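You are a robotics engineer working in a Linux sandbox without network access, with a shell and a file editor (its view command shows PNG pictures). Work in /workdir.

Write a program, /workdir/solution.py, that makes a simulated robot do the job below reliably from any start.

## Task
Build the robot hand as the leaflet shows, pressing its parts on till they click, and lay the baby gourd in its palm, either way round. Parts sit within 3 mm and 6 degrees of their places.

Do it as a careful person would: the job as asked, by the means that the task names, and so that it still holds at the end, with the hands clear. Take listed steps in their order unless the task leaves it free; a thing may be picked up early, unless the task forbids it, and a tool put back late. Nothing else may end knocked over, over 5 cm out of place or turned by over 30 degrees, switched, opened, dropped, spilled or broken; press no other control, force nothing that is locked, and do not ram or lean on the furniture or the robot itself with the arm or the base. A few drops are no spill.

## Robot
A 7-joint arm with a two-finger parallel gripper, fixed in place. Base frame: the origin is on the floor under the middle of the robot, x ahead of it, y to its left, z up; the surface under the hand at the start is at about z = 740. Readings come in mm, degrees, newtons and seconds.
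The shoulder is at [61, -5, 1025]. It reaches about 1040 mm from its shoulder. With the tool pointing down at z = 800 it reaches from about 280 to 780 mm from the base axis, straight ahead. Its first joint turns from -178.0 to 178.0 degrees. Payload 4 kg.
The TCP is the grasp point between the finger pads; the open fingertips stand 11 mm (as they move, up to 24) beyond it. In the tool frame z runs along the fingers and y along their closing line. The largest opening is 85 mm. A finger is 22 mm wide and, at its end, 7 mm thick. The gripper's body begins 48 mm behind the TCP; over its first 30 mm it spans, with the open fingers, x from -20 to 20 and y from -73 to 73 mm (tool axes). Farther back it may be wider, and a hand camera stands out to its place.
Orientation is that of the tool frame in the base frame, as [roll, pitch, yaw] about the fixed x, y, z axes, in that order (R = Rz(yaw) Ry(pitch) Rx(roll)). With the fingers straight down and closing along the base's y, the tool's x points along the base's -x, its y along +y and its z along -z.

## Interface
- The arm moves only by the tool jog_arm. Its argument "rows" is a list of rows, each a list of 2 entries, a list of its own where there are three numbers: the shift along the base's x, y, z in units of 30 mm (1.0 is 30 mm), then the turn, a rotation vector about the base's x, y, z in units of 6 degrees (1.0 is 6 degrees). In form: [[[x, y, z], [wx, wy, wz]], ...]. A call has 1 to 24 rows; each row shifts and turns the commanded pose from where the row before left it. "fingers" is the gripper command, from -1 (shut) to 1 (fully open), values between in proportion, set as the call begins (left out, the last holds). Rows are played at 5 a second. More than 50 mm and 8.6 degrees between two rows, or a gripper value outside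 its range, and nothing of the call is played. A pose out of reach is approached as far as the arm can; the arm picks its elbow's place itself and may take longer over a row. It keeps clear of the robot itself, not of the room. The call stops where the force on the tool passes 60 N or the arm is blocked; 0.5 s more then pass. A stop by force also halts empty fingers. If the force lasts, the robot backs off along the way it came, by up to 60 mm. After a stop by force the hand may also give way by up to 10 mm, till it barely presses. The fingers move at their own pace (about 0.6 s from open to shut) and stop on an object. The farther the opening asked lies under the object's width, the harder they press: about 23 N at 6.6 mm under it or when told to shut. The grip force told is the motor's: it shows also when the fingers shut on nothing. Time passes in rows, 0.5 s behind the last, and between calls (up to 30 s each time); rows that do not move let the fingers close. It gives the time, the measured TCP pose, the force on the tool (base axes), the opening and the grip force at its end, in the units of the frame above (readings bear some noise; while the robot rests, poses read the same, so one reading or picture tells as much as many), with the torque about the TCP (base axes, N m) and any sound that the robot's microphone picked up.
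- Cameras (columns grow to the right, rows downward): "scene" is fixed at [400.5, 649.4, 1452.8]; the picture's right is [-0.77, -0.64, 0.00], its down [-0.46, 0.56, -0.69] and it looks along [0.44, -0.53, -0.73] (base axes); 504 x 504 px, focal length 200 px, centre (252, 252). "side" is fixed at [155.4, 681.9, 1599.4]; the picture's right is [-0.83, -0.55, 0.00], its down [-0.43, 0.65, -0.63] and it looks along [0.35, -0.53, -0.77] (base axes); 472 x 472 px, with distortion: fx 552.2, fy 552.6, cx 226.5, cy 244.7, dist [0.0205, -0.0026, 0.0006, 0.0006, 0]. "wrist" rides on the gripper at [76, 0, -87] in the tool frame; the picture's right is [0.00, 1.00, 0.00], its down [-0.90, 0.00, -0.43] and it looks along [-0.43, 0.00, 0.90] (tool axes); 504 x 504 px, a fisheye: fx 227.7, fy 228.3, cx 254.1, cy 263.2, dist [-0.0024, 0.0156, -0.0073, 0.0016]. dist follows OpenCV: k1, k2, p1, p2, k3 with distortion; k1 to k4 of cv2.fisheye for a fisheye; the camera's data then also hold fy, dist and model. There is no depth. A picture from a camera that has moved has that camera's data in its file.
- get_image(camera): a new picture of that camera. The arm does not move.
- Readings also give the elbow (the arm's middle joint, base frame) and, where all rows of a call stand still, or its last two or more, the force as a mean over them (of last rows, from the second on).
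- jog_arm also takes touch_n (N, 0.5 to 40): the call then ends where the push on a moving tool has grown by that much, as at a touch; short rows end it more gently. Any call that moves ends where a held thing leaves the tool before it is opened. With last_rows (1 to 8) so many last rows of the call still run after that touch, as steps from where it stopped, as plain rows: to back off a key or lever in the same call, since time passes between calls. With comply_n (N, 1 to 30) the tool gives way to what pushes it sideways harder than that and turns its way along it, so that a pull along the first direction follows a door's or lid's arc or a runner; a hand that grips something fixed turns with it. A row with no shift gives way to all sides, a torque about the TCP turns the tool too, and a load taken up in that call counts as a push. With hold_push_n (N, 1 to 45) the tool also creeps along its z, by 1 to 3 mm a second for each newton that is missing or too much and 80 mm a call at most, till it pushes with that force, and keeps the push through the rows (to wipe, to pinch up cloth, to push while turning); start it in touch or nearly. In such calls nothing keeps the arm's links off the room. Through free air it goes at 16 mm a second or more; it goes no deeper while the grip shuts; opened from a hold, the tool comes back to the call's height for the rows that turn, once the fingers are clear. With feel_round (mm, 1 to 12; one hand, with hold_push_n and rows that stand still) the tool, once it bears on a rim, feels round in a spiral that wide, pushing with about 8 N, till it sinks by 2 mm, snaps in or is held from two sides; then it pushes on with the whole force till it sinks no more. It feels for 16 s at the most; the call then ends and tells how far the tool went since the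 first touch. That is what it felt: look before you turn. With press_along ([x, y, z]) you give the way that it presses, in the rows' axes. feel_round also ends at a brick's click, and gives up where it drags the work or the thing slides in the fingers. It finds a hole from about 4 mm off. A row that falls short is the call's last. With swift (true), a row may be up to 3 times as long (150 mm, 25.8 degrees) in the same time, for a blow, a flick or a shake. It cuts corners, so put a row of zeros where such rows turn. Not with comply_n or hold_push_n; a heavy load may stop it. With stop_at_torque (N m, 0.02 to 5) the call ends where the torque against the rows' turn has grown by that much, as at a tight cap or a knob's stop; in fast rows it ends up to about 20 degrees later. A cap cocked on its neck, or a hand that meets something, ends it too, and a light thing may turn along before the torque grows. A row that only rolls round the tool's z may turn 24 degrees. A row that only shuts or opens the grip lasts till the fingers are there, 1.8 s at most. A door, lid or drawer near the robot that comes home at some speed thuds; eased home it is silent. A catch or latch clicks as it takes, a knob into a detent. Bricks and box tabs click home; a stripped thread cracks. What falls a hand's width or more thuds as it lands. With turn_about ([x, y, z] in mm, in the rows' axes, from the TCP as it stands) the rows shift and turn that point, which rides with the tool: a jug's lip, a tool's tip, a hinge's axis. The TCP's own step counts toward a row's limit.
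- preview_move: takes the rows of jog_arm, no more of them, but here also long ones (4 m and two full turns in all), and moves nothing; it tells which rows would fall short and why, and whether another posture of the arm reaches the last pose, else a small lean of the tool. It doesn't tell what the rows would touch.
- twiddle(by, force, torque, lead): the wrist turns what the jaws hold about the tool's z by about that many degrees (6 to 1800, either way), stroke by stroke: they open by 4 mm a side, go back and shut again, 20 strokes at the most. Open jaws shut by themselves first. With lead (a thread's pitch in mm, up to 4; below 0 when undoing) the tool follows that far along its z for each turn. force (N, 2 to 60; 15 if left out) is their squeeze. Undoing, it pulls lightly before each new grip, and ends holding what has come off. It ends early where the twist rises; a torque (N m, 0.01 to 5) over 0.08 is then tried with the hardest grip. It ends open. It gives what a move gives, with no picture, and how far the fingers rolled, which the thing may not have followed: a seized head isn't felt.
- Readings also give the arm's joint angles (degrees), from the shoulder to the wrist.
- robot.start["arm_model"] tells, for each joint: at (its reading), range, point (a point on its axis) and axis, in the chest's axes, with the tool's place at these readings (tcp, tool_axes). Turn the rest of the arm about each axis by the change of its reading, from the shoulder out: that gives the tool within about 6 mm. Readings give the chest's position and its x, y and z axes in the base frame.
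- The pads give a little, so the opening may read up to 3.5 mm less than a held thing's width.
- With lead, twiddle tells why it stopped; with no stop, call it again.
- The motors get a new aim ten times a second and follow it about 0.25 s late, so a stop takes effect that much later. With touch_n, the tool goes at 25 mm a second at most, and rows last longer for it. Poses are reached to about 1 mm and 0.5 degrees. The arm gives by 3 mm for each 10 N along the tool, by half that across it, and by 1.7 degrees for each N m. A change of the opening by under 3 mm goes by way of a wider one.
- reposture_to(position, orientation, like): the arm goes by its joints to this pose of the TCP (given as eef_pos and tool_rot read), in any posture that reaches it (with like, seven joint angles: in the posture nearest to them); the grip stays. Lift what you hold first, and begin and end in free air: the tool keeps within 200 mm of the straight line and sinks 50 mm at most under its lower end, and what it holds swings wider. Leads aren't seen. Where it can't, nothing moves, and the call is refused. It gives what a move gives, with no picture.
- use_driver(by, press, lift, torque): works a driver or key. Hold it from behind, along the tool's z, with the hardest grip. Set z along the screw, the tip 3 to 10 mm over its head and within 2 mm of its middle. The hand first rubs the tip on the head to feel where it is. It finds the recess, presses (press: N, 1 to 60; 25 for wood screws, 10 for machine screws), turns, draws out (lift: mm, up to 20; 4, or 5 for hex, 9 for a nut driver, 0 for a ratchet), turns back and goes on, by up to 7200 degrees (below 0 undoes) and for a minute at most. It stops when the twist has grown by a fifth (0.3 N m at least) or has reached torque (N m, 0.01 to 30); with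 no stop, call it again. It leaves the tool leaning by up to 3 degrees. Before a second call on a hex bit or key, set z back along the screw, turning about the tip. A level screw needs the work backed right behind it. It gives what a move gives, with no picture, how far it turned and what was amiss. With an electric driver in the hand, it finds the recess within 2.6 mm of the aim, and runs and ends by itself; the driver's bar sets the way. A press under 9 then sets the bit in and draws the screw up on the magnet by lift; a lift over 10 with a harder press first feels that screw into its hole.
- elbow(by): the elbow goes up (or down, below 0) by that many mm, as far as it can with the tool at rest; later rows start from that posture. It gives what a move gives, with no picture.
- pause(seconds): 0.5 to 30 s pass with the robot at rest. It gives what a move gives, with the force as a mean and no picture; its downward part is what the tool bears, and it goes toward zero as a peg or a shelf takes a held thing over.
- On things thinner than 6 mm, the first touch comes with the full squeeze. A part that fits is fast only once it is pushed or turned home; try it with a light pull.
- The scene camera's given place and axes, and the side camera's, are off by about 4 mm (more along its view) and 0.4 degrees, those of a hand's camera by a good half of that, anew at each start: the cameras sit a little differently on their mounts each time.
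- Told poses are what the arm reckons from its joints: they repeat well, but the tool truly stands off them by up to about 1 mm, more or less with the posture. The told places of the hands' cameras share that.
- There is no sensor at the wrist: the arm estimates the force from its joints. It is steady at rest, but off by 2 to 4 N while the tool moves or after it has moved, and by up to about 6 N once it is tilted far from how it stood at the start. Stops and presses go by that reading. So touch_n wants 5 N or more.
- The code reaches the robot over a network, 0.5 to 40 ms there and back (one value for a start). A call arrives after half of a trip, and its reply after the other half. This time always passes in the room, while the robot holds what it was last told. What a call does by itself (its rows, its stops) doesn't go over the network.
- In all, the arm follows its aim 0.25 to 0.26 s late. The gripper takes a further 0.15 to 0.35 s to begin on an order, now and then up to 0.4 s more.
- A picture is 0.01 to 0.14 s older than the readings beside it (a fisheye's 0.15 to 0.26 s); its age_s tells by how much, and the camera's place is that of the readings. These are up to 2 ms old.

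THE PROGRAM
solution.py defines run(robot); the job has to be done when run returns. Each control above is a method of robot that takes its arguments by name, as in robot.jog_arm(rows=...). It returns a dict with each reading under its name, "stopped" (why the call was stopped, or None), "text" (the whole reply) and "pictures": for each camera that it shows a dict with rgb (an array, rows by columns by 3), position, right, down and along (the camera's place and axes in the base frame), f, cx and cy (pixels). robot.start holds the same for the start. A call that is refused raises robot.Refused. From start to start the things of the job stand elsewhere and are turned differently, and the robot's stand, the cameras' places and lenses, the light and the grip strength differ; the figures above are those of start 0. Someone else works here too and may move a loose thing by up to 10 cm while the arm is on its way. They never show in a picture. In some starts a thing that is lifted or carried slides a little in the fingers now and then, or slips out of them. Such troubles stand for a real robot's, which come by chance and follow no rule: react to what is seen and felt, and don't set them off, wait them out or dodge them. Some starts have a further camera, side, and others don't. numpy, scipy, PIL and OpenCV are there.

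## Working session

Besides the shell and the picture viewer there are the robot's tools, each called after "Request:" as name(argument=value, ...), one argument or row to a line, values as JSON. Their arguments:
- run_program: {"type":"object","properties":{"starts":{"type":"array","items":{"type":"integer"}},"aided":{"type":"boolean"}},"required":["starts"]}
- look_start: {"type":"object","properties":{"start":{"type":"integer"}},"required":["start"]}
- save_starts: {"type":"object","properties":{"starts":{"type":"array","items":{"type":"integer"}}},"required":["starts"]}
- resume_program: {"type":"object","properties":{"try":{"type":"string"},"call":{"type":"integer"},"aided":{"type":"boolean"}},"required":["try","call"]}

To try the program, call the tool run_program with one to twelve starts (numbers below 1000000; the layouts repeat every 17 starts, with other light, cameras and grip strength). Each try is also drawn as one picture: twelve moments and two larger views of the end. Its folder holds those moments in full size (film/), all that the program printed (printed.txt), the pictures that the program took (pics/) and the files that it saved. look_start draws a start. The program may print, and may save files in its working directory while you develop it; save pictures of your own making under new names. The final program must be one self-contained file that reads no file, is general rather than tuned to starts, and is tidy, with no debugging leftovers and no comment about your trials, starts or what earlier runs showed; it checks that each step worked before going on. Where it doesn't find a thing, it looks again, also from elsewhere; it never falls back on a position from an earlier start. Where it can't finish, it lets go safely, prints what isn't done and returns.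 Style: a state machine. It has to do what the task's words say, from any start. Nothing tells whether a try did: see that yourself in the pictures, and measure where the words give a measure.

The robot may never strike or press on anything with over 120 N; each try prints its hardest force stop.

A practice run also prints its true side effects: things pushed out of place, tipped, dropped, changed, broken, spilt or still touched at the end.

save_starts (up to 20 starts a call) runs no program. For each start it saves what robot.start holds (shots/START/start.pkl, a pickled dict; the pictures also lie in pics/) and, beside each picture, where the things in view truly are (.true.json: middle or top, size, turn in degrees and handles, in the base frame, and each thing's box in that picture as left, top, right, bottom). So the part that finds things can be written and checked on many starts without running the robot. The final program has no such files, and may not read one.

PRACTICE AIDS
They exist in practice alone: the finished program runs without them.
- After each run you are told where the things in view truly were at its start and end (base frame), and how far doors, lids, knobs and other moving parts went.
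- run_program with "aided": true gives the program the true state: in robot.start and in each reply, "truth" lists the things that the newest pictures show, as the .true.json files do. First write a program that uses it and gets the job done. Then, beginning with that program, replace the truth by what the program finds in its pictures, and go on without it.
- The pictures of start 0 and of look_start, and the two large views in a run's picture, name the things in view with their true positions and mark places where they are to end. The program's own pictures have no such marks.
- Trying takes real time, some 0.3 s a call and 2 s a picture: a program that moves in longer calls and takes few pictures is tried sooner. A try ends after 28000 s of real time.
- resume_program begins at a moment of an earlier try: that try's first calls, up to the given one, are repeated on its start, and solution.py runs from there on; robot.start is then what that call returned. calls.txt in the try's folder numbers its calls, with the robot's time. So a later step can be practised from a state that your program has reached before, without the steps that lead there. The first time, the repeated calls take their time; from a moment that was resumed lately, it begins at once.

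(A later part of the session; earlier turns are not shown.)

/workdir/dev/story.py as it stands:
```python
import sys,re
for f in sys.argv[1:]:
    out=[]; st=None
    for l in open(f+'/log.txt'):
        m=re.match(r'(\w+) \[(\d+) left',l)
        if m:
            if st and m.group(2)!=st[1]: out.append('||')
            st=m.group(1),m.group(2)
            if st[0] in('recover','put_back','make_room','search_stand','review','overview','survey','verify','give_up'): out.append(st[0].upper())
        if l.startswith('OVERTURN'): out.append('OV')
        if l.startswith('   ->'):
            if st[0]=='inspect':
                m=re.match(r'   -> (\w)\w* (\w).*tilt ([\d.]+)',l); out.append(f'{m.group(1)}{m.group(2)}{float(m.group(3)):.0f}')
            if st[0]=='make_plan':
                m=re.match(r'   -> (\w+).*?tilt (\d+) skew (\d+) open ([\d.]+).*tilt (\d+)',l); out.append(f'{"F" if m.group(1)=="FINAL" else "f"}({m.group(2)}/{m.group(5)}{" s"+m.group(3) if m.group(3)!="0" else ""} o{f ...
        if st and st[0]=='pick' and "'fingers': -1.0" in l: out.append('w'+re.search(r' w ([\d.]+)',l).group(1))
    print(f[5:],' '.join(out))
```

```bash
cd /workdir && cat > dev/slips.py <<'EOF'
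import sys,re
for f in sys.argv[1:]:
    out=[]; L=open(f+'/log.txt').read().split('\n')
    for i,l in enumerate(L):
        m=re.match(r'(\w+) \[(\d+) left',l)
        if m: st=m.group(2)
        if 'pic' in l: n=l.split()[-1]
        if '-> slip' in l and '[0. 0.]' not in l:
            nx=next((re.search(r'touch: (\[.*?\])',x).group(1) for x in L[i:i+7] if 'first touch' in x),'')
            out.append(f'{st}(pic{n}):{l[11:]}{L[i+1].split()[0]}{nx}')
    if out: print(f[5:],' '.join(out))
EOF
python3 dev/slips.py runs/03[045]_* runs/020_*
```

```text
030_start18 4(pic63):[0.4 0.1]press[-0.3, 0.2, -0.8] 3(pic72):[0.5 0. ]press[-0.6, -0.1, -6.0] 2(pic82):[0.2 0.1]press[-0.3, -0.2, -0.8] 1(pic87):[0.7 0.4]press[-0.7, 0.0, -5.9]
030_start2 4(pic31):[0.4 0.2]press[-0.1, 0.3, -0.6] 3(pic36):[0.3 0.1]press[-0.3, -0.2, -5.9] 2(pic41):[0.2 0.3]press 1(pic51):[0.6 0.2]press
030_start20 4(pic32):[0.6 0.1]press[0.1, -0.1, -0.8] 3(pic37):[0.3 0.2]press[-0.1, 0.0, -0.8] 2(pic42):[0.6 0. ]press[0.2, -0.1, -5.7] 1(pic47):[0.7 0. ]press
030_start22 4(pic29):[0.3 0.2]press[0.5, -0.1, -0.7] 3(pic46):[0.5 0.1]press[0.0, -0.6, -5.9] 2(pic51):[0.2 0.1]press 1(pic56):[0.5 0.1]press
030_start25 4(pic34):[0.4 0.3]press[-0.5, -0.5, -5.9] 3(pic39):[0.2 0. ]press[-0.3, 0.2, -1.0] 2(pic44):[0.7 0. ]press 1(pic49):[0.4 0.1]press
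030_start26 4(pic34):[9.  4.4]put_back 4(pic40):[0.4 0.2]press[0.1, -0.1, -0.9] 3(pic45):[0.3 0. ]press[-0.3, 0.3, -1.0] 2(pic50):[0.5 0. ]press 1(pic55):[0.4 0.2]press
030_start30 4(pic40):[0.1 0.1]press[0.0, 0.5, -5.7] 3(pic45):[0.5 0.1]press[0.3, 0.2, -1.0] 2(pic50):[0.1 0. ]press 1(pic60):[0.4 0.2]press
030_start33 4(pic29):[0.4 0.2]press[-0.3, 0.0, -0.8] 3(pic34):[0.3 0.1]press[0.2, 0.0, -1.0] 2(pic39):[0.7 0. ]press 1(pic44):[0.3 0.1]press
034_start42 20(pic29):[0.7 0.2]press[-0.6, 0.6, -21.7] 19(pic39):[1. 0.]press[-0.2, 0.5, -0.8] 18(pic49):[0.3 0.2]press[0.2, 0.2, 0.1] 17(pic62):[0.5 0.1]press[-0.2, 0.1, -0.8] 16(pic67):[0.3 0.2]press[-0.5, 0.7, -5.9] 15(pic72):[0.4 0.1]press[0.0, 0.4, -0.8] 14(pic82):[0.4 0.1]press[-0.5, 0.3, -5.8] 13(pic87):[0.2 0. ]press[-0.2, 0.1, -1.0] 12(pic92):[0.3 0.5]press[-0.2, 0.4, -0.8] 11(pic97):[0.6 0.2]press[-0.2, -0.2, -0.8] 10(pic102):[0.6 0.2]press[-0.3, 0.2, -0.5] 9(pic107):[0.4 0. ]press 8(pic112):[0.2 0.1]press[-0.2, 0.1, -0.8] 7(pic117):[1.1 0.2]press[0.4, 0.0, -0.7] 6(pic122):[0.3 0. ]press[-0.7, 0.7, -5.9] 5(pic127):[0.2 0.1]press 4(pic132):[0.6 0.2]press[-0.6, 0.9, -5.8] 3(pic137):[0.1 0.3]press[-0.1, 0.0, -0.8] 2(pic142):[0.5 0. ]press[0.2, 0.7, -0.8] 1(pic147):[0.1 0. ]lay
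034_start43 20(pic28):[0.1 0. ]press[-0.4, 0.2, -0.7] 19(pic33):[0.4 0.1]press[-0.1, -0.2, -2.7] 18(pic43):[0.3 0. ]press[0.0, 0.0, -0.1] 17(pic56):[0.7 0. ]press[0.0, 0.1, -0.8] 16(pic61):[0.8 0.2]press[-0.3, -0.3, -5.6] 15(pic71):[0.2 0.2]press[-0.4, 0.2, -0.8] 14(pic81):[0.2 0.2]press[-0.3, 0.2, -0.8] 13(pic86):[0.8 0.2]press[-0.2, -0.1, -1.0] 12(pic91):[0.1 0. ]press[0.0, -0.1, -0.8] 11(pic96):[0.6 0.1]press[0.3, -0.3, -0.8] 10(pic101):[0.7 0.1]press[-0.1, 0.1, -5.9] 9(pic106):[0.4 0.2]press 8(pic111):[0.6 0.1]press[0.2, 0.0, -0.8] 7(pic116):[0.3 0.4]press[0.4, 0.2, -0.7] 6(pic121):[0.6 0.1]press[0.4, -0.3, -0.8] 5(pic126):[0.8 0. ]press 4(pic131):[0.4 0.3]press[0.1, 0.1, -0.8] 3(pic141):[0.5 0.4]press[-0.1, 0.1, -0.7] 2(pic151):[0.5 0.2]press[0.8, -0.4, -0.7] 1(pic156):[1.4 0.1]lay
034_start44 20(pic35):[0.8 0. ]press[-0.4, 0.1, -0.8] 19(pic40):[0.2 0.2]press[-0.6, 0.2, -0.9] 18(pic45):[0.1 0. ]press[0.1, 0.0, 0.0] 17(pic53):[0.3 0. ]press[-0.1, -0.1, -0.8] 16(pic58):[0.5 0.2]press[0.0, 0.3, -5.4] 15(pic68):[0.4 0.1]press[-0.3, 0.3, -0.8] 14(pic73):[0.3 0.2]press[0.0, 0.1, -0.8] 13(pic78):[0.3 0.1]press[-0.8, 0.0, -6.4] 12(pic88):[0.3 0.1]press[-0.4, -0.5, -5.9] 11(pic93):[0.2 0. ]press[0.1, 0.2, -0.8] 10(pic98):[0.8 0.1]press[-0.3, -0.2, -0.8] 9(pic108):[0.4 0.2]press 8(pic113):[0.6 0.2]press[-0.5, 0.4, -5.8] 7(pic123):[0.4 0.3]press[-0.6, -0.3, -5.6] 5(pic148):[0.4 0.2]press 4(pic153):[0.2 0.1]press[0.1, -0.3, -0.8] 3(pic158):[0.3 0.2]press[-0.1, 0.0, -0.7] 2(pic163):[0.4 0.2]press[0.4, 0.2, -0.7] 1(pic168):[0.5 0. ]lay
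034_start45 20(pic30):[0.8 0. ]press[-0.4, 0.0, -0.8] 19(pic35):[0.5 0.3]press[-0.2, 0.3, -0.8] 18(pic40):[0.3 0.1]press[0.0, -0.5, -7.0] 17(pic48):[0.7 0.1]press[-0.4, -0.4, -5.6] 16(pic53):[0.3 0. ]press[0.3, 0.2, -0.8] 15(pic58):[0.6 0.2]press[-0.2, 0.4, -0.8] 14(pic68):[0.4 0.1]press[-0.2, 0.3, -0.8] 13(pic73):[0.8 0.1]press[0.2, 0.3, -1.0] 12(pic78):[0.5 0.1]press[-0.7, 0.0, -6.0] 11(pic83):[0.3 0.1]press[0.0, -0.1, -0.8] 10(pic88):[0.3 0.1]press[-0.5, 0.0, -5.7] 9(pic93):[0.5 0.2]press 8(pic98):[0.6 0.3]press[-0.1, 0.0, -0.7] 7(pic103):[0.2 0.2]press[-0.4, -0.3, -0.8] 6(pic118):[0.1 0. ]press[0.0, 0.2, -0.8] 5(pic123):[0.3 0. ]press 4(pic128):[0.6 0. ]press[0.6, -0.3, -0.7] 3(pic133):[0.9 0.4]press[0.2, 0.4, -0.8] 2(pic138):[0.6 0.1]press[0.4, 0.1, -0.7] 1(pic147):[0.3 0.2]lay
034_start46 20(pic30):[0.3 0.1]press[-0.7, 0.3, -0.8] 19(pic35):[0.4 0. ]press[-0.1, -0.1, -0.7] 18(pic40):[0.7 0.2]press[0.0, -0.1, 0.0] 17(pic53):[0.4 0.2]press[-0.1, -0.2, -0.7] 16(pic58):[0.2 0. ]press[-0.1, -0.6, -5.8] 15(pic63):[0.8 0.2]press[-0.2, -0.1, -0.8] 14(pic77):[0.6 0.1]press[-0.4, -0.3, -5.4] 13(pic87):[0.1 0.2]press[-0.2, -0.1, -5.8] 12(pic92):[0.2 0.1]press[0.0, -0.4, -0.8] 11(pic97):[0.7 0.2]press[-0.3, -0.1, -0.8] 10(pic102):[0.4 0.1]press[0.3, 0.1, -0.8] 9(pic107):[0.4 0. ]press 8(pic112):[0.1 0.2]press[-0.4, -0.5, -5.7] 7(pic117):[0.8 0.2]press[-0.2, -0.1, -0.8] 6(pic127):[0.6 0.4]press[-0.4, 0.1, -0.7] 5(pic132):[0.7 0.1]press 4(pic137):[0.6 0. ]press[-0.2, -0.1, -0.8] 3(pic142):[0.9 0. ]press[-0.3, 0.2, -0.8] 2(pic147):[ 6.4 21.2]put_back 2(pic153):[0.7 0.2]press[-0.2, 0.5, -0.8] 1(pic158):[0.4 0.2]lay
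034_start47 20(pic35):[0.6 0.3]press[-0.9, 1.1, -21.6] 19(pic40):[0.1 0.2]press[0.3, 0.0, -0.8] 18(pic45):[0.2 0. ]press[0.0, -0.1, -0.1] 17(pic65):[0.4 0. ]press[-0.1, -0.2, -0.8] 16(pic70):[0.2 0.1]press[-0.3, 0.0, -0.8] 15(pic87):[0.1 0.2]press[-0.1, 0.2, -0.8] 14(pic92):[0.6 0.1]press[0.2, 0.2, -0.8] 13(pic97):[0.3 0.2]press[0.2, 0.4, -1.0] 12(pic102):[0.5 0.4]press[0.2, 0.2, -0.8] 11(pic112):[0.5 0. ]press[0.0, 0.5, -5.8] 10(pic117):[0.5 0.2]press[-0.1, 0.0, -0.8] 9(pic122):[0.3 0. ]press 8(pic127):[3.  0.1]press[-0.3, 0.0, -0.8] 7(pic132):[0.8 0. ]press[-0.2, 0.1, -5.6] 6(pic142):[0.6 0.1]press[0.0, 0.4, -0.8] 5(pic152):[0.3 0. ]press 4(pic157):[0.4 0. ]press[-0.1, 0.2, -0.6] 3(pic162):[0.6 0.4]press[-0.1, 0.0, -0.8] 2(pic172):[0.5 0.2]press[-0.1, 0.2, -0.8] 1(pic177):[1.  0.3]lay
034_start48 20(pic30):[0.7 0. ]press[-0.8, 0.6, -21.8] 19(pic65):[2.9 0.4]press[-0.3, 0.0, -0.6] 18(pic75):[0.5 0.1]press[0.0, 0.0, 0.0] 17(pic83):[0.4 0. ]press[-0.2, 0.2, -0.7] 16(pic88):[12.5 18.2]put_back 16(pic94):[0.2 0.1]press[-0.1, 0.1, -0.8] 15(pic99):[0.1 0.1]press[-0.4, -0.6, -5.8] 14(pic104):[0.7 0.4]press[-0.4, 0.2, -0.8] 12(pic121):[0.5 0.2]press[-0.2, -0.2, -0.8] 11(pic126):[0.1 0. ]press[-0.1, 0.0, -0.6] 10(pic146):[0.5 0. ]press[-0.4, -0.1, -0.8] 9(pic151):[0.4 0. ]press 8(pic156):[0.4 0. ]press[0.2, 0.2, -0.7] 7(pic161):[0.3 0. ]press[0.0, -0.2, -0.8] 6(pic166):[0.4 0.1]press[0.0, 0.2, -0.5] 5(pic171):[0.3 0.3]press 4(pic176):[0.  0.2]press[-0.5, 0.6, -5.8] 3(pic181):[0.2 0.1]press[-0.4, 0.4, -0.8] 2(pic186):[0.4 0. ]press[-0.6, 0.1, -5.7] 1(pic191):[0.3 0.1]lay
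034_start49 20(pic30):[0.4 0.2]press[-0.4, 0.3, -0.8] 19(pic35):[0.6 0. ]press[-0.4, -0.1, -0.8] 18(pic45):[0.3 0.1]press[0.1, -0.1, 0.0] 17(pic58):[0.6 0. ]press[-0.1, 0.0, -0.8] 16(pic63):[0.1 0.4]press[-0.1, 0.2, -0.8] 15(pic68):[0.4 0.1]press[-0.3, 0.0, -5.8] 14(pic73):[0.3 0.3]press[-0.4, -0.3, -5.9] 13(pic83):[3.2 1. ]press[-0.4, -0.1, -1.0] 12(pic88):[0.6 0.4]press[-0.6, -0.4, -5.8] 11(pic93):[0.5 0. ]press[-0.1, 0.0, -0.8] 10(pic98):[0.1 0.1]press[-0.4, 0.0, -5.7] 9(pic103):[0.4 0.3]press 8(pic108):[0.8 0. ]press[0.2, 0.1, -0.8] 7(pic113):[3.3 1.9]press[0.2, -0.3, -0.6] 6(pic118):[0.3 0.2]press[-0.4, 0.0, -5.7] 5(pic128):[0.2 0.1]press 4(pic133):[0.4 0.1]press[-0.1, -0.2, -0.8] 3(pic138):[1.1 0.1]press[0.5, 0.0, -0.7] 2(pic143):[0.1 0.1]press[0.0, 0.3, -0.8] 1(pic153):[0.6 0.3]lay
034_start50 20(pic29):[0.2 0.2]press[-0.5, -0.6, -0.8] 19(pic34):[0.5 0.2]press[0.0, 0.0, -0.8] 18(pic39):[0.5 0.2]press[-0.1, 0.0, 0.0] 17(pic47):[0.6 0.1]press[-0.4, -0.7, -5.9] 16(pic52):[0.2 0.1]press[-0.1, 0.0, -0.8] 15(pic57):[0.6 0.2]press[0.4, -0.2, -0.7] 14(pic67):[0.3 0.4]press[-0.2, -0.4, -5.7] 13(pic72):[0.4 0.1]press[0.1, -0.5, -5.9] 12(pic77):[1.3 0.3]press[-0.4, -0.3, -5.9] 11(pic87):[0.5 0. ]press[-0.1, -0.2, -0.8] 10(pic92):[0.5 0.1]press[-0.3, -0.2, -0.8] 9(pic97):[0.3 0.1]press 8(pic107):[0.3 0.2]press[0.0, -0.3, -0.8] 7(pic112):[0.5 0.1]press[0.1, -0.1, -0.7] 6(pic122):[0.7 0.2]press[0.4, 0.0, -0.7] 5(pic127):[0.1 0. ]press 4(pic132):[0.7 0.2]press[-1.1, -0.4, -5.9] 3(pic137):[ 6.1 23.3]put_back 3(pic143):[ 7.4 23.9]put_back 2(pic159):[0.3 0.1]press[0.1, 0.0, -0.8] 1(pic164):[0.4 0.1]lay
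035_start34 20(pic31):[1.  0.2]press[-0.7, -0.3, -0.7] 19(pic36):[3.3 2.1]press[-0.2, 0.1, -1.0] 18(pic41):[0.5 0.1]press[0.1, -0.2, 0.0] 17(pic49):[0.2 0.2]press[0.0, -0.2, -0.8] 16(pic54):[0.3 0.3]press[-0.6, -0.4, -5.9] 15(pic59):[0.4 0. ]press[-0.3, -0.2, -5.6] 14(pic64):[0.8 0.2]press[-0.3, 0.0, -0.7] 13(pic74):[0.5 0.2]press[0.0, 0.2, -1.0] 12(pic79):[0.  0.1]press[-0.3, -0.3, -5.4] 11(pic89):[0.1 0. ]press[0.1, 0.3, -0.8] 10(pic94):[0.4 0.2]press[0.2, 0.0, -0.8] 9(pic104):[0.6 0. ]press 8(pic109):[0.2 0. ]press[-0.2, 0.0, -0.8] 7(pic114):[0.2 0.3]press[-0.7, -0.2, -5.8] 6(pic119):[0.5 0.3]press[-0.4, 0.3, -0.8] 5(pic124):[0.4 0.2]press 4(pic129):[0.4 0. ]press[-0.1, 0.1, -0.6] 3(pic134):[0.4 0. ]press[-0.2, -0.4, -5.6] 2(pic139):[0.2 0.3]press[-0.2, -0.1, -0.8] 1(pic144):[0.1 0. ]lay
035_start36 20(pic31):[0.4 0.4]press[-0.6, -0.2, -21.6] 19(pic41):[0.4 0. ]press[0.1, -0.2, -0.8] 18(pic51):[0.3 0. ]press[0.1, 0.0, -0.1] 17(pic59):[0.6 0. ]press[-0.3, 0.2, -0.8] 16(pic64):[0.4 0.3]press[-0.1, -0.4, -0.8] 15(pic69):[0.6 0. ]press[-0.4, -0.4, -5.7] 14(pic74):[0.4 0.1]press[-0.3, -0.4, -0.8] 13(pic79):[0.6 0. ]press[0.3, -0.2, -1.0] 12(pic84):[0.4 0.1]press[-0.3, -0.2, -5.8] 11(pic89):[0.7 0.1]press[-0.1, -0.4, -0.8] 10(pic99):[0.5 0.1]press[-0.4, 0.0, -0.8] 9(pic104):[0.6 0. ]press 8(pic114):[0.1 0. ]press[-0.3, -0.2, -0.8] 7(pic119):[0.4 0.2]press[0.3, -0.1, -0.6] 6(pic124):[0.2 0.2]press[-0.1, 0.1, -0.8] 5(pic134):[0.2 0.1]press 4(pic139):[0.5 0. ]press[-0.3, -0.2, -0.8] 3(pic149):[0.4 0.1]press[0.0, -0.1, -0.7] 2(pic154):[0.6 0. ]press[-0.3, 0.7, -0.8] 1(pic159):[0.8 0.2]lay
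035_start37 20(pic32):[0.6 0.1]press[-0.2, -0.4, -0.8] 19(pic44):[0.8 0.3]press[0.1, 0.4, -0.7] 18(pic49):[3.8 0.9]press[0.1, -0.2, 0.0] 17(pic57):[0.4 0.1]press[-0.1, -0.1, -0.8] 16(pic62):[0.3 0.4]press[-0.4, 0.4, -5.6] 15(pic67):[0.4 0.2]press[-0.5, 0.5, -5.9] 14(pic104):[0.5 0.1]press[-0.1, 0.1, -0.7] 13(pic109):[0.1 0. ]press[-0.1, -0.1, -0.9] 12(pic119):[0.6 0. ]press[-1.2, 0.3, -6.2] 11(pic124):[0.6 0.1]press[-0.4, 0.2, -5.7] 10(pic134):[0.4 0.4]press[-0.4, -0.3, -5.6] 9(pic139):[0.5 0. ]press 8(pic144):[0.5 0.1]press[0.1, 0.2, -0.8] 7(pic154):[0.3 0. ]press[-0.5, 0.1, -5.6] 6(pic169):[0.2 0.1]press[-0.3, 0.3, -5.6] 5(pic174):[0.4 0.1]press 4(pic179):[0.7 0.1]press[-0.3, 0.0, -5.5] 3(pic184):[0.6 0.1]press[-0.2, 0.3, -0.7] 2(pic189):[0.7 0.2]press[0.0, 0.3, -0.8] 1(pic194):[0.9 7.6]lay
035_start38 20(pic29):[0.6 0.2]press[-0.1, 0.3, -0.8] 19(pic34):[ 6.2 13.6]put_back 19(pic40):[0.6 0.3]press[-0.3, -0.1, -0.8] 18(pic50):[0.7 0. ]press[0.0, -0.1, 0.0] 17(pic58):[0.1 0.1]press[-0.1, 0.1, -0.8] 16(pic63):[0.4 0.2]press[-0.2, 0.2, -0.8] 15(pic68):[0.4 0.1]press[-0.1, 0.2, -0.7] 14(pic73):[0.7 0.2]press[0.3, 0.1, -0.8] 13(pic78):[0.5 0.1]press[0.3, -0.3, -0.9] 12(pic83):[0.4 0. ]press[-0.3, 0.5, -0.7] 11(pic88):[0.1 0.2]press[-0.2, -0.2, -0.7] 10(pic98):[0.1 0.3]press[0.2, -0.2, -0.8] 9(pic103):[0.5 0. ]press 8(pic108):[0.2 0.1]press[-0.4, 0.2, -5.7] 7(pic113):[0.2 0. ]press[-0.7, 0.4, -6.0] 6(pic123):[0.6 0.1]press[-0.2, 0.4, -5.5] 5(pic128):[0.1 0. ]press 4(pic138):[0.1 0.4]press[-0.5, 0.3, -5.7] 3(pic143):[0.4 0.1]press[-0.7, 0.2, -5.7] 2(pic153):[0.5 0.2]press[-0.1, 0.2, -0.8] 1(pic158):[0.5 0.1]lay
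035_start39 20(pic29):[0.1 0. ]press[-0.2, -0.4, -21.6] 19(pic39):[0.3 0.1]press[-0.1, 0.3, -0.8] 18(pic49):[0.5 0.3]press[0.1, 0.1, 0.0] 17(pic57):[0.3 0.1]press[-0.3, 0.0, -0.8] 16(pic62):[0.4 0. ]press[-0.1, -0.1, -0.8] 15(pic67):[0.1 0.1]press[0.1, 0.1, -0.8] 14(pic72):[0.3 0.4]press[-0.4, 0.1, -5.9] 13(pic86):[0.7 0.3]press[0.1, 0.4, -1.0] 12(pic91):[0.7 0. ]press[-0.5, 0.2, -0.8] 11(pic96):[0.1 0.1]press[0.0, -0.2, -0.8] 10(pic101):[0.1 0.2]press[0.1, 0.1, -0.8] 9(pic106):[0.4 0.1]press 8(pic111):[0.4 0.1]press[-0.1, 0.1, -0.8] 7(pic116):[0.3 0.1]press[0.1, 0.2, -0.8] 6(pic121):[2.7 1.3]press[0.5, 0.1, -5.5] 5(pic126):[0.1 0.2]press 4(pic131):[0.6 0.2]press[-0.1, -0.3, -0.8] 3(pic136):[0.7 0.2]press[0.0, -0.4, -0.8] 2(pic146):[0.9 0.4]press[-1.0, 0.2, -5.8] 1(pic151):[1.  0.1]lay
035_start40 20(pic31):[0.1 0.1]press[0.0, -0.4, -0.8] 19(pic41):[0.4 0.3]press[-0.1, 0.0, -0.8] 18(pic46):[2.9 1. ]press[0.1, 0.0, 0.0] 17(pic54):[0.5 0. ]press[0.1, -0.2, -0.7] 16(pic59):[0.  0.3]press[-0.1, 0.2, -0.8] 15(pic64):[0.1 0.2]press[-0.2, 0.1, -0.8] 14(pic74):[0.6 0.1]press[-0.1, 0.0, -0.7] 13(pic79):[0.6 0.1]press[-0.1, 0.2, -5.8] 12(pic84):[0.7 0. ]press[-0.1, 0.3, -0.8] 11(pic94):[0.3 0.1]press[-0.3, -0.2, -0.7] 10(pic104):[0.4 0.1]press[0.3, -0.2, -0.8] 9(pic109):[0.4 0. ]press 8(pic114):[0.2 0. ]press[-0.1, 0.1, -0.8] 7(pic119):[0.  0.2]press[-0.3, -0.1, -0.8] 6(pic129):[0.4 0.1]press[-0.4, 0.2, -0.8] 5(pic139):[0.2 0.1]press 4(pic144):[0.5 0.1]press[-0.1, 0.0, -0.8] 3(pic149):[0.7 0.1]press[-0.8, -0.6, -5.7] 2(pic154):[0.6 0.1]press[0.2, -0.1, -0.7] 1(pic159):[0.4 0.2]lay
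035_start41 20(pic30):[0.5 0.1]press[-1.2, -0.5, -21.7] 19(pic35):[0.4 0.1]press[0.2, -0.2, -0.8] 18(pic40):[4.6 0.2]press[-0.3, 0.5, -7.4] 17(pic48):[0.2 0.1]press[-0.3, -0.2, -0.8] 16(pic58):[0.3 0.2]press[0.0, 0.0, -0.8] 15(pic63):[0.5 0.1]press[-0.2, -0.2, -5.7] 14(pic68):[1.  0.2]press[-0.5, -0.3, -5.8] 13(pic78):[0.6 0.2]press[0.1, -0.1, -1.0] 12(pic83):[0.3 0.1]press[-0.2, 0.2, -0.8] 11(pic95):[0.6 0.3]press[-0.9, 0.0, -6.2] 10(pic105):[0.4 0.1]press[-1.0, -0.5, -6.0] 9(pic113):[0.2 0.1]press 8(pic118):[0.6 0.2]press[0.2, -0.3, -0.8] 7(pic123):[0.2 0.1]press[-0.1, 0.0, -0.7] 6(pic133):[0.4 0. ]press[0.1, -0.2, -0.8] 5(pic138):[0.2 0. ]press 4(pic143):[0.1 0.2]press[0.0, -0.3, -0.8] 3(pic153):[0.2 0.1]press[-0.1, -0.2, -0.8] 2(pic163):[0.3 0.1]press[-0.5, -0.3, -5.8] 1(pic168):[0.3 0.1]lay
035_start52 20(pic34):[0.2 0.3]press[-0.5, 0.1, -0.8] 19(pic39):[0.6 0.1]press[-0.4, -0.3, -0.8] 18(pic49):[0.3 0.2]press[-0.5, 1.0, -7.6] 17(pic57):[0.4 0.1]press[0.2, -0.4, -0.7] 16(pic67):[0.4 0.1]press[0.1, 0.4, -0.8] 15(pic80):[0.4 0. ]press[-0.4, -0.4, -5.7] 14(pic102):[0.4 0.3]press[-0.2, -0.2, -0.8] 13(pic107):[0.7 0.1]press[0.1, 0.4, -1.0] 12(pic112):[0.4 0. ]press[0.0, -0.3, -0.5] 11(pic122):[0.5 0.1]press[-0.3, 0.3, -0.8] 10(pic127):[0.7 0.2]press[-0.1, -0.3, -0.7] 9(pic137):[0.4 0.2]press 8(pic147):[0.3 0.1]press[-0.2, -0.1, -0.7] 7(pic152):[0.4 0.3]press[-0.8, -0.3, -5.8] 6(pic165):[0.5 0.4]press[-0.3, -0.2, -0.8] 5(pic170):[5.2 8.8]put_back 5(pic176):[4.9 9. ]put_back 5(pic182):[0.6 0.2]press 4(pic192):[0.2 0. ]press[-0.4, -0.5, -0.8] 3(pic197):[0.1 0.1]press[-0.2, -0.2, -0.7] 2(pic207):[1.1 0.1]press[-0.6, -0.1, -5.7] 1(pic212):[0.5 0. ]lay
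020_start15 20(pic29):[0.9 0.1]press[-0.3, 3.4, -6.5] 20(pic30):[0.9 0.1]press[1.9, -0.3, -21.8] 19(pic35):[0.5 0.3]press[-0.2, 0.3, -0.8] 18(pic45):[0.7 0.1]press[-0.4, 0.2, -7.6] 17(pic58):[0.4 0.4]press[0.2, 0.1, -0.7] 16(pic63):[0.3 0.2]press[-0.5, 0.3, -5.8] 15(pic68):[4.9 0.3]press[-0.3, 0.6, -5.8] 14(pic73):[0.3 0. ]press[-0.7, 0.3, -5.8] 13(pic83):[1.  0.1]press 12(pic88):[0.2 0.1]press 11(pic93):[0.4 0.2]press 10(pic98):[ 8.  29.6]put_back 10(pic104):[0.2 0.1]press 9(pic109):[0.7 0.1]press 8(pic118):[0.5 0.1]press 7(pic123):[3.6 1.8]press 6(pic128):[0.9 0. ]press 5(pic138):[0.7 0.3]press 4(pic147):[0.6 0. ]press 3(pic152):[0.4 0.5]press 2(pic157):[0.4 0.2]press 1(pic162):[12.   8.4]lay
020_start2 20(pic31):[0.6 0.1]press[-0.2, 0.2, -0.7] 19(pic48):[0.2 0.1]press[0.1, 0.3, -0.8] 18(pic56):[0.4 0.1]press[0.1, 0.0, 0.0] 17(pic64):[3.  1.3]press[0.2, 0.1, -0.8] 16(pic69):[0.3 0.2]press[-0.1, 0.0, -0.8] 15(pic74):[0.4 0. ]press[-0.3, -0.1, -0.8] 14(pic79):[0.1 0.2]press[0.3, 0.2, -0.7] 13(pic84):[0.2 0.1]press 12(pic89):[0.2 0.2]press 11(pic94):[0.6 0.1]press 10(pic104):[0.3 0. ]press 9(pic109):[0.3 0.1]press 8(pic123):[0.1 0.3]press 7(pic135):[0.9 0.1]press 6(pic140):[0.2 0.2]press 5(pic150):[0.6 0. ]press 4(pic159):[0.3 0.1]press 3(pic169):[0.6 0.1]press 2(pic174):[0.9 0.2]press 1(pic179):[0.3 0.1]lay
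020_start21 20(pic29):[0.8 0.2]press[-0.2, 0.3, -0.7] 19(pic34):[0.2 0. ]press[-0.1, 0.6, -0.8] 18(pic44):[1.1 0. ]press[-0.8, -0.1, -7.8] 17(pic52):[0.7 0.1]press[-0.3, 0.3, -0.8] 16(pic57):[0.7 0. ]press[-0.2, 0.2, -0.8] 15(pic62):[0.4 0. ]press[-0.6, -0.3, -5.8] 14(pic67):[0.6 0.2]press[-0.3, 0.0, -5.7] 13(pic72):[0.6 0. ]press 12(pic77):[0.3 0. ]press 11(pic82):[0.4 0. ]press 10(pic92):[0.3 0.1]press 9(pic97):[0.1 0.1]press 8(pic106):[0.8 0.1]press 7(pic111):[0.5 0.2]press 6(pic121):[0.5 0.1]press 5(pic126):[0.1 0.1]press 4(pic140):[0.7 0.5]press 3(pic145):[0.5 0.1]press 2(pic155):[0.5 0.1]press 1(pic160):[0.1 0.1]lay
020_start23 20(pic31):[1.6 1.8]press[0.5, -0.3, -0.5] 19(pic41):[0.6 0.3]press[-0.4, -0.2, -0.7] 18(pic46):[0.5 0.2]press[-0.4, 0.0, -7.2] 17(pic54):[0.4 0.2]press[-0.1, 0.2, -0.8] 16(pic59):[0.2 0.1]press[-0.3, -0.2, -0.8] 15(pic64):[0.7 0. ]press[-0.1, -0.1, -5.6] 14(pic74):[0.5 0. ]press[-0.3, -0.3, -0.8] 13(pic79):[0.4 0.2]press 12(pic88):[0.7 0.2]press 11(pic98):[0.5 0.2]press 10(pic103):[0.4 0. ]press 9(pic108):[0.2 0.2]press 8(pic117):[0.4 0.2]press 7(pic122):[0.7 0. ]press 6(pic132):[0.6 0.1]press 5(pic142):[0.7 0. ]press 4(pic151):[1. 0.]press 3(pic156):[0.5 0.3]press 2(pic161):[0.6 0.4]press[-0.5, 0.1, -0.8] 1(pic166):[0.5 0.1]lay
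020_start24 20(pic30):[0.1 0. ]press[0.4, 0.6, -0.8] 19(pic47):[3.  1.4]press[-0.2, 0.4, -0.9] 18(pic52):[4.4 0.1]press[-0.3, -0.3, -7.5] 17(pic60):[0.4 0.2]press[-0.2, 0.0, -0.8] 16(pic70):[0.2 0.1]press[-0.3, -0.1, -0.8] 15(pic75):[0.2 0.1]press[-0.1, -0.1, -0.8] 14(pic80):[0.5 0.1]press[0.1, -0.2, -0.7] 13(pic90):[0.1 0.2]press 12(pic95):[0.3 0.1]press 11(pic100):[0.4 0.1]press 10(pic110):[0.6 0. ]press 9(pic115):[0.9 0.1]press 8(pic124):[0.6 0. ]press 7(pic129):[0.3 0.1]press 6(pic139):[0.4 0.1]press 5(pic144):[0.4 0.2]press 4(pic153):[0.3 0.3]press 3(pic163):[0.5 0.5]press 2(pic173):[0.2 0. ]press 1(pic178):[0.9 0.2]lay
020_start25 20(pic30):[0.5 0.2]press[-0.2, 0.5, -0.8]
020_start26 20(pic29):[0.2 0.1]press[-0.2, 0.0, -0.7] 19(pic34):[ 6.8 13.8]put_back 19(pic40):[ 4.5 12.5]put_back 18(pic56):[0.2 0.2]press[-0.2, -0.4, 0.1] 17(pic69):[0.7 0.3]press[-0.2, -0.2, -0.8] 16(pic74):[0.6 0.1]press[-0.5, -0.4, -5.7] 15(pic84):[0.6 0.1]press[-0.6, -0.6, -5.9] 14(pic94):[0.4 0.1]press[-0.1, 0.0, -0.8] 13(pic99):[0.6 0.2]press 12(pic108):[0.3 0. ]press[-0.2, -0.5, -5.7] 11(pic113):[0.1 0. ]press 10(pic118):[0.5 0.2]press 9(pic123):[0.2 0.3]press 8(pic132):[0.2 0. ]press[0.0, 0.2, -0.8] 7(pic137):[0.3 0. ]press 5(pic147):[0.8 0. ]press 4(pic152):[0.5 0. ]press 3(pic162):[ 6.4 21.8]put_back 3(pic168):[ 6.5 21.9]put_back 2(pic184):[0.2 0.3]press 1(pic189):[0.6 0.1]lay
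020_start27 20(pic35):[0.1 0.3]press[0.0, 0.6, -0.8] 19(pic40):[0.2 0.2]press[-0.1, 0.1, -0.8] 18(pic45):[0.5 0.5]press[0.0, -0.1, 0.0] 17(pic53):[0.8 0.2]press[-0.2, -0.1, -0.8] 16(pic58):[0.1 0.2]press[0.2, 0.0, -0.8] 15(pic68):[8.4 1.7]put_back 15(pic74):[0.4 0.1]press[-0.6, 0.6, -5.8] 14(pic79):[0.5 0.1]press[-0.9, 0.7, -6.2] 13(pic84):[0.3 0.1]press 12(pic98):[0.7 0.3]press 11(pic103):[0.2 0.2]press 10(pic108):[0.6 0.1]press 9(pic118):[0.7 0.1]press[-0.4, -0.2, -5.7] 8(pic127):[0.4 0.2]press 7(pic137):[5.  5.5]put_back 7(pic169):[0.3 0.4]press 6(pic187):[0.2 0.1]press 5(pic197):[0.6 0.3]press 4(pic206):[0.6 0.2]press[-1.1, 0.7, -5.8] 3(pic211):[0.3 0.2]press 2(pic216):[0.2 0.3]press 1(pic221):[0.1 0. ]lay
```

```bash
cd /workdir && wc -l src/*.py && cat src/72_arm.py
```

```text
   103 src/10_geometry.py
   156 src/20_shape.py
   193 src/25_kit.py
    54 src/30_gripper.py
   104 src/40_view.py
   132 src/50_edges.py
   112 src/55_room.py
   282 src/60_recognise.py
    91 src/65_fallen.py
    88 src/70_reach.py
   116 src/72_arm.py
   254 src/75_plan.py
   509 src/80_job.py
  2194 total
# ---------------------------------------------------------------------------
# Driving the arm
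# ---------------------------------------------------------------------------

ROW_SHIFT, ROW_TURN, ROWS_PER_CALL = 30.0, 6.0, 24
STILL = [[0.0, 0.0, 0.0], [0.0, 0.0, 0.0]]
HIGH_Z = 1130.0
STIFFNESS = np.array([6.0, 6.0, 2.5])


class Setback(Exception):
    """A step did not go as planned."""


class Arm:
    def __init__(self, robot):
        self.robot, self.reading = robot, robot.start
        self.mount = CAMERA_MOUNT
        self.snaps = self.pops = 0      # how often a catch was heard to take, and to give

    @property
    def pose(self):
        pose = shift(self.reading["eef_pos"])
        pose[:3, :3] = Rotation.from_euler("xyz", self.reading["tool_rot"], degrees=True).as_matrix()
        return pose

    @property
    def opening(self):
        return float(np.clip(self.reading["grip_width"], 0, FULL_OPENING))

    @property
    def force(self):
        return np.array(self.reading["ft_force"], float)

    @property
    def spin(self):
        return self.reading["joint angles"][6]

    @property
    def is_twisted(self):
        """Whether the arm has strayed from the posture that the plans count on."""
        joints = self.reading["joint angles"]
        return abs(joints[2]) > 100 or abs(joints[4]) > 120

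    def jog(self, rows, opening=None, **options):
        """Plays the rows; tells whether they ran to their end."""
        if opening is not None:
            options["fingers"] = float(np.clip(2 * opening / FULL_OPENING - 1, -1, 1))
        for first in range(0, len(rows), ROWS_PER_CALL):
            self.reading = self.robot.jog_arm(rows=rows[first:first + ROWS_PER_CALL], **options)
            heard = " ".join(re.findall(r"heard:.*", self.reading["text"]))
            self.snaps, self.pops = self.snaps + heard.count("snap"), self.pops + heard.count("pop")
            if self.reading["stopped"]:
                return False
        return True

    def follow(self, poses, speed=230.0, rest=0, **options):
        """Goes through the poses on straight lines (mm a second), then rests for so many rows."""
        rows = []
        for a, b in zip([self.pose, *poses], poses):
            step, rotation = b[:3, 3] - a[:3, 3], turn_between(a, b)
            count = int(np.ceil(max(np.linalg.norm(step) * 5 / speed, np.linalg.norm(rotation) / 8.5) - 1e-4))
            rows += [[(step / count / ROW_SHIFT).tolist(), (rotation / count / ROW_TURN).tolist()]
                     for _ in range(count)]
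        return self.jog(rows + [STILL] * rest, **options)

    def settle(self, pose):
        """Creeps up to a nearby pose till the readings agree with it."""
        for _ in range(3):
            error = (pose - self.pose)[:3, 3] * (1, 1, 0.5)
            if np.linalg.norm(error) < 0.7 and gap(self.pose, pose)[1] < 0.8:
                break
            self.follow([pose], rest=2)

    def set_fingers(self, opening):
        self.jog([STILL] * 5, opening)

    def push_down(self):
        """Presses down, feeling round a little, till there is a click or the tool sinks no more."""
        self.jog([STILL] * 3, hold_push_n=14, feel_round=1.5, press_along=[0, 0, -1])

    def wiggle(self, radius):
        """Goes once round a small level circle."""
        pose = self.pose
        self.follow([*(shift(radius * point, 0) @ pose for point in ring(8)), pose], rest=2)

    def edge_on(self, step, limit):
        """Goes on by small steps till there is a click or more than the force for one; tells how many it took."""
        snaps, taken = self.snaps, 0
        while taken < limit and self.snaps == snaps and np.linalg.norm(self.force) < 11:
            self.follow([shift(step) @ self.pose], rest=2)
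            taken += 1
        return taken

    def ease_off(self):
        """Gives way to the force on the tool, so that the arm doesn't spring when the fingers open."""
        if np.linalg.norm(self.force) > 5:
            self.follow([shift(self.force / STIFFNESS) @ self.pose], rest=1)

    def rise_to_ready(self):
        """Goes high above the table and takes the elbow-up posture that the plans count on."""
        pose = self.pose
        self.follow([drawn_in(shift(0, 0, HIGH_Z - pose[2, 3]) @ pose)])
        azimuth = bearing(pose[:3, 3] - SHOULDER)
        ready = from_polar(azimuth, 430, HIGH_Z)
        self.reading = self.robot.reposture_to(
            position=ready[:3, 3].tolist(),
            orientation=Rotation.from_matrix(ready[:3, :3]).as_euler("xyz", degrees=True).tolist(),
            like=[float(azimuth), 18, 0, 72, 0, 90, 0])

    def look(self):
        """A wrist picture; the arm has to be at rest."""
        picture = self.robot.get_image(camera="wrist")["pictures"]["wrist"]
        return View(picture, self.pose, self.opening, self.mount)
```

```bash
cd /workdir && cat src/70_reach.py && cat dev/tail.py && cat dev/mk.sh && cat dev/odd.sh
```

```text
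# ---------------------------------------------------------------------------
# What the arm can reach, and ways between tool poses
# ---------------------------------------------------------------------------

SHOULDER = np.array([60.0, 0.0, 1025.0])
UPPER_ARM, FOREARM, WRIST_TO_TCP = 421.0, 314.4, 309.5
SHORTEST_SPAN, LONGEST_SPAN = 248.0, 724.0
FINGERS_DOWN = frame([0, -1, 0], -UP)


def wrist_of(pose):
    return apply(pose, [0, 0, -WRIST_TO_TCP]) - SHOULDER


def wrist_angles(pose):
    """With the elbow up: the wrist's bend downward, its whole bend, and the last joint's angle."""
    wrist = wrist_of(pose)
    span, outward = np.linalg.norm(wrist), unit(wrist * (1, 1, 0))
    corner = np.arccos(np.clip((span ** 2 + FOREARM ** 2 - UPPER_ARM ** 2) / (2 * span * FOREARM), -1, 1))
    pitch = np.arcsin(wrist[2] / span) - corner
    forearm = np.cos(pitch) * outward + np.sin(pitch) * UP
    left = np.array([-outward[1], outward[0], 0])
    hinge = np.cross(forearm, pose[:3, 2])
    downward = np.degrees(np.arctan2(hinge @ left, forearm @ pose[:3, 2]))
    hinge = hinge * np.sign(downward) + 0.1 * left
    spin = np.degrees(np.arctan2(hinge @ pose[:3, 0], -hinge @ pose[:3, 1]))
    return downward, angle_between(forearm, pose[:3, 2]), spin


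def strain(pose):
    """How awkward a tool pose is for the arm: 0 at ease, infinite out of reach."""
    span = np.linalg.norm(wrist_of(pose))
    if not SHORTEST_SPAN < span < LONGEST_SPAN:
        return np.inf
    downward, bend, spin = wrist_angles(pose)
    if downward < -12 or bend > 112 or abs(spin) > 172:
        return np.inf
    return (max(0, span - 690) / 30 + max(0, 25 - bend) / 15 + max(0, bend - 100) / 12
            + max(0, 8 - downward) / 3 + max(0, abs(spin) - 110) / 50)


def drawn_in(pose):
    """The pose, moved toward the shoulder as far as it takes to be within the arm's length."""
    wrist = wrist_of(pose)
    excess = np.hypot(*wrist[:2]) - np.sqrt(max(0, (LONGEST_SPAN - 1) ** 2 - wrist[2] ** 2))
    return shift(-max(0, excess) * unit(wrist[:2]), 0) @ pose


def from_polar(azimuth, radius, height, twist=0.0, lean_x=0.0, lean_y=0.0):
    return (shift(SHOULDER[:2], 0) @ yawed(azimuth) @ shift(radius, 0, height)
            @ turn(lean_x, lean_y, 0) @ yawed(twist) @ FINGERS_DOWN)


def to_polar(pose, spin):
    """Numbers that can be blended without winding the last joint, now at spin, past its stop."""
    offset = pose[:3, 3] - SHOULDER
    local = yawed(-bearing(offset)) @ pose @ inverse(FINGERS_DOWN)
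    quaternion = Rotation.from_matrix(local[:3, :3]).as_quat()
    twist = spin + wrap(2 * np.degrees(np.arctan2(quaternion[2], quaternion[3])) - spin)
    lean = turn_between(yawed(twist), local)
    return np.array([bearing(offset), np.hypot(*offset[:2]), pose[2, 3], twist, *lean[:2]])


def route(start, spin, goal, is_clear):
    """Poses from start to goal that swing round the shoulder, raised till all are clear."""
    a, b = to_polar(start, spin), to_polar(goal, wrist_angles(goal)[2])
    change = b - a
    arc = np.radians(abs(change[0])) * max(a[1], b[1])
    turning = np.hypot(change[0] + change[3], np.hypot(*change[4:]))
    count = 2 + int(max(np.linalg.norm([arc, *change[1:3]]) / 38, turning / 7.5))
    stations = np.linspace(a, b, count)
    progress = np.linspace(0, 1, count)
    inner = np.max([a[1] - 0.6 * arc * progress, b[1] - 0.6 * arc * (1 - progress), np.full(count, 560)], 0)
    stations[:, 1] = np.minimum(stations[:, 1], inner)
    poses, unchecked = np.zeros((count, 4, 4)), np.ones(count, bool)
    for _ in range(40):
        blocked = np.zeros(count, bool)
        for i in np.flatnonzero(unchecked):
            poses[i] = drawn_in(from_polar(*stations[i]))
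            blocked[i] = not is_clear(poses[i])
        if not blocked.any():
            break
        heights = stations[:, 2] + 10 * ndimage.binary_dilation(blocked)
        heights = np.minimum(np.maximum.accumulate(heights), np.maximum.accumulate(heights[::-1])[::-1])
        unchecked, stations[:, 2] = heights > stations[:, 2], heights
    return [*poses, goal]




# ---- development logging (not part of the final program)
import pickle as _pk, time as _tm, traceback as _tb
_LOG=open('log.txt','w'); _REC=open('rec.pkl','wb'); _B=[None]; _N=[0]; _ST=['']; _T0=_tm.time(); _NC=[0]
np.set_printoptions(precision=1,suppress=True,linewidth=200)
def _log(*a): print(*a,file=_LOG,flush=True)
def _sn(k): return ''.join(w[0] for w in k.name.split()[:2])
def _th(t): return None if t is None else (t.kind.name,t.pose.copy(),{k.name:v for k,v in t.merits.items()})
class _Robot:
    def __init__(s,r): s.r=r; s.start=r.start; s.Refused=r.Refused
    def __getattr__(s,n):
        def call(**kw):
            l=getattr(s.r,n)(**kw); b=_B[0]; _NC[0]+=1
            if n=='get_image':
                p=dict(l['pictures'][kw['camera']]); p['rgb']=cv2.imencode('.png',p['rgb'],[cv2.IMWRITE_PNG_COMPRESSION,1])[1]; R=b.room
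                _pk.dump(dict(n=_N[0],state=_ST[0],picture=p,tool=b.arm.pose,opening=b.arm.opening,mount=b.arm.mount,truth=l.get('truth'),part=_th(b.part),held=b.held,target=b.target if b.plan else None,
                   stand=_th(R.stand),leaflet=_th(R.leaflet),loose=[_th(t) for t in R.loose],mounted=[_th(t) for t in R.mounted],table=R.table and R.table.corners,planks=[q.corners for q in R.planks]),_REC); _REC.flush()
                _log(f'      #{_NC[0]} pic',_N[0]); _N[0]+=1
            elif 'eef_pos' in l:
                ex=[x[:90] for x in l['text'].split('\n') if x.split(':')[0] not in ('time','eef_pos','tool_rot','ft_force','wrist_torque','grip_width','grip_force','joint angles','elbow','chest position','chest axes',"joints allow a turn about the tool's z of",'mean force')]
                _log(f'      #{_NC[0]}',len(kw.get('rows',[])),{k:(round(v,2) if isinstance(v,float) else v) for k,v in kw.items() if k in('fingers','touch_n','hold_push_n')} or '',l['time'],l['eef_pos'],l['tool_rot'],'F',l['ft_force'],'w',l['grip_width'],'J',[round(j) for j in l['joint angles']],*ex)
            return l
        return call
def _wrap(n):
    f=getattr(Builder,n)
    def g(s):
        _B[0]=s; _ST[0]=n; _log(f'{n} [{len(s.steps)} left] t={s.arm.reading["time"]} real={_tm.time()-_T0:.0f} cpu={_tm.process_time():.0f}')
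        r=f(s); p=s.part
        if n=='survey': _log('   ->',len(s.room.loose),[(_sn(t.kind),*t.centre[:2].round().astype(int).tolist(),round(tilt_of(t.pose))) for t in s.room.loose])
        if n=='inspect' and p: _log('   ->',p.kind.name,p.centre,'yaw',round(bearing(p.pose[:3,0]),1),'tilt',round(tilt_of(p.pose),1),[(_sn(k),int(m),round(gap(q,p.pose)[1])) for m,k,q in getattr(p,'fits',[])[::-1][:5]],'loose',len(s.room.loose))
        if n=='search_stand': _log('   ->',p and (p.kind.name,apply(inverse(s.room.stand.pose),p.centre),round(tilt_of(p.pose))),np.array(sorted([100*v for v,_ in find_fallen.fits])[::-1][:12]).round())
        if n in('present',) and s.held is not None: _log('   -> slip',np.array(gap(s.plan.grasp.hold.tool@s.held,np.eye(4))))
        if n=='make_plan' and s.plan: g_=s.plan.grasp; _log('   ->','FINAL' if s.plan.final else 'FETCH','axis',np.array(g_.hold.grip.axis),'holdcost',g_.hold.cost,'tilt',round(angle_between(g_.tool[:3,2],-UP)),'skew',round(gap(g_.tool,p.pose@g_.hold.tool)[1]),'open',g_.opening,'cost',round(g_.cost,1),'target',s.target[:3,3],'tilt',round(angle_between((s.target@g_.hold.tool)[:3,2],-UP)))
        return r
    setattr(Builder,n,g)
for _n in 'overview calibrate survey choose inspect make_plan pick set_down present press clamp_home push_home lay verify recover finish put_back search_stand review make_room firm_up give_up'.split():
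    if hasattr(Builder,_n): _wrap(_n)
def run(robot):
    b=Builder(_Robot(robot))
    try: b.run()
    except Exception: _log(_tb.format_exc()); print(_tb.format_exc()[-700:])
    print('left',len(b.steps),'real',round(_tm.time()-_T0),'cpu',round(_tm.process_time()))
cd /workdir; cat src/*.py dev/tail.py > solution.py; python3 -c "
import importlib.util as u,time; t=time.time(); s=u.spec_from_file_location('s','solution.py'); m=u.module_from_spec(s); s.loader.exec_module(m); print('ok',round(time.time()-t,1))"; rm -rf __pycache__; date
python3 /workdir/dev/story.py "$@" | sed -E 's/ F\([^)]*\) w[0-9.]*/ F/g; s/OVERVIEW SURVEY/||/; s/\|\| [a-z]{2}[02] F( VERIFY)? //g; s/\|\| ([a-z]{2})[0-9]+ f\([^)]*\) w[0-9.]* \1[02] F( VERIFY)? //g' | cut -c1-700
```

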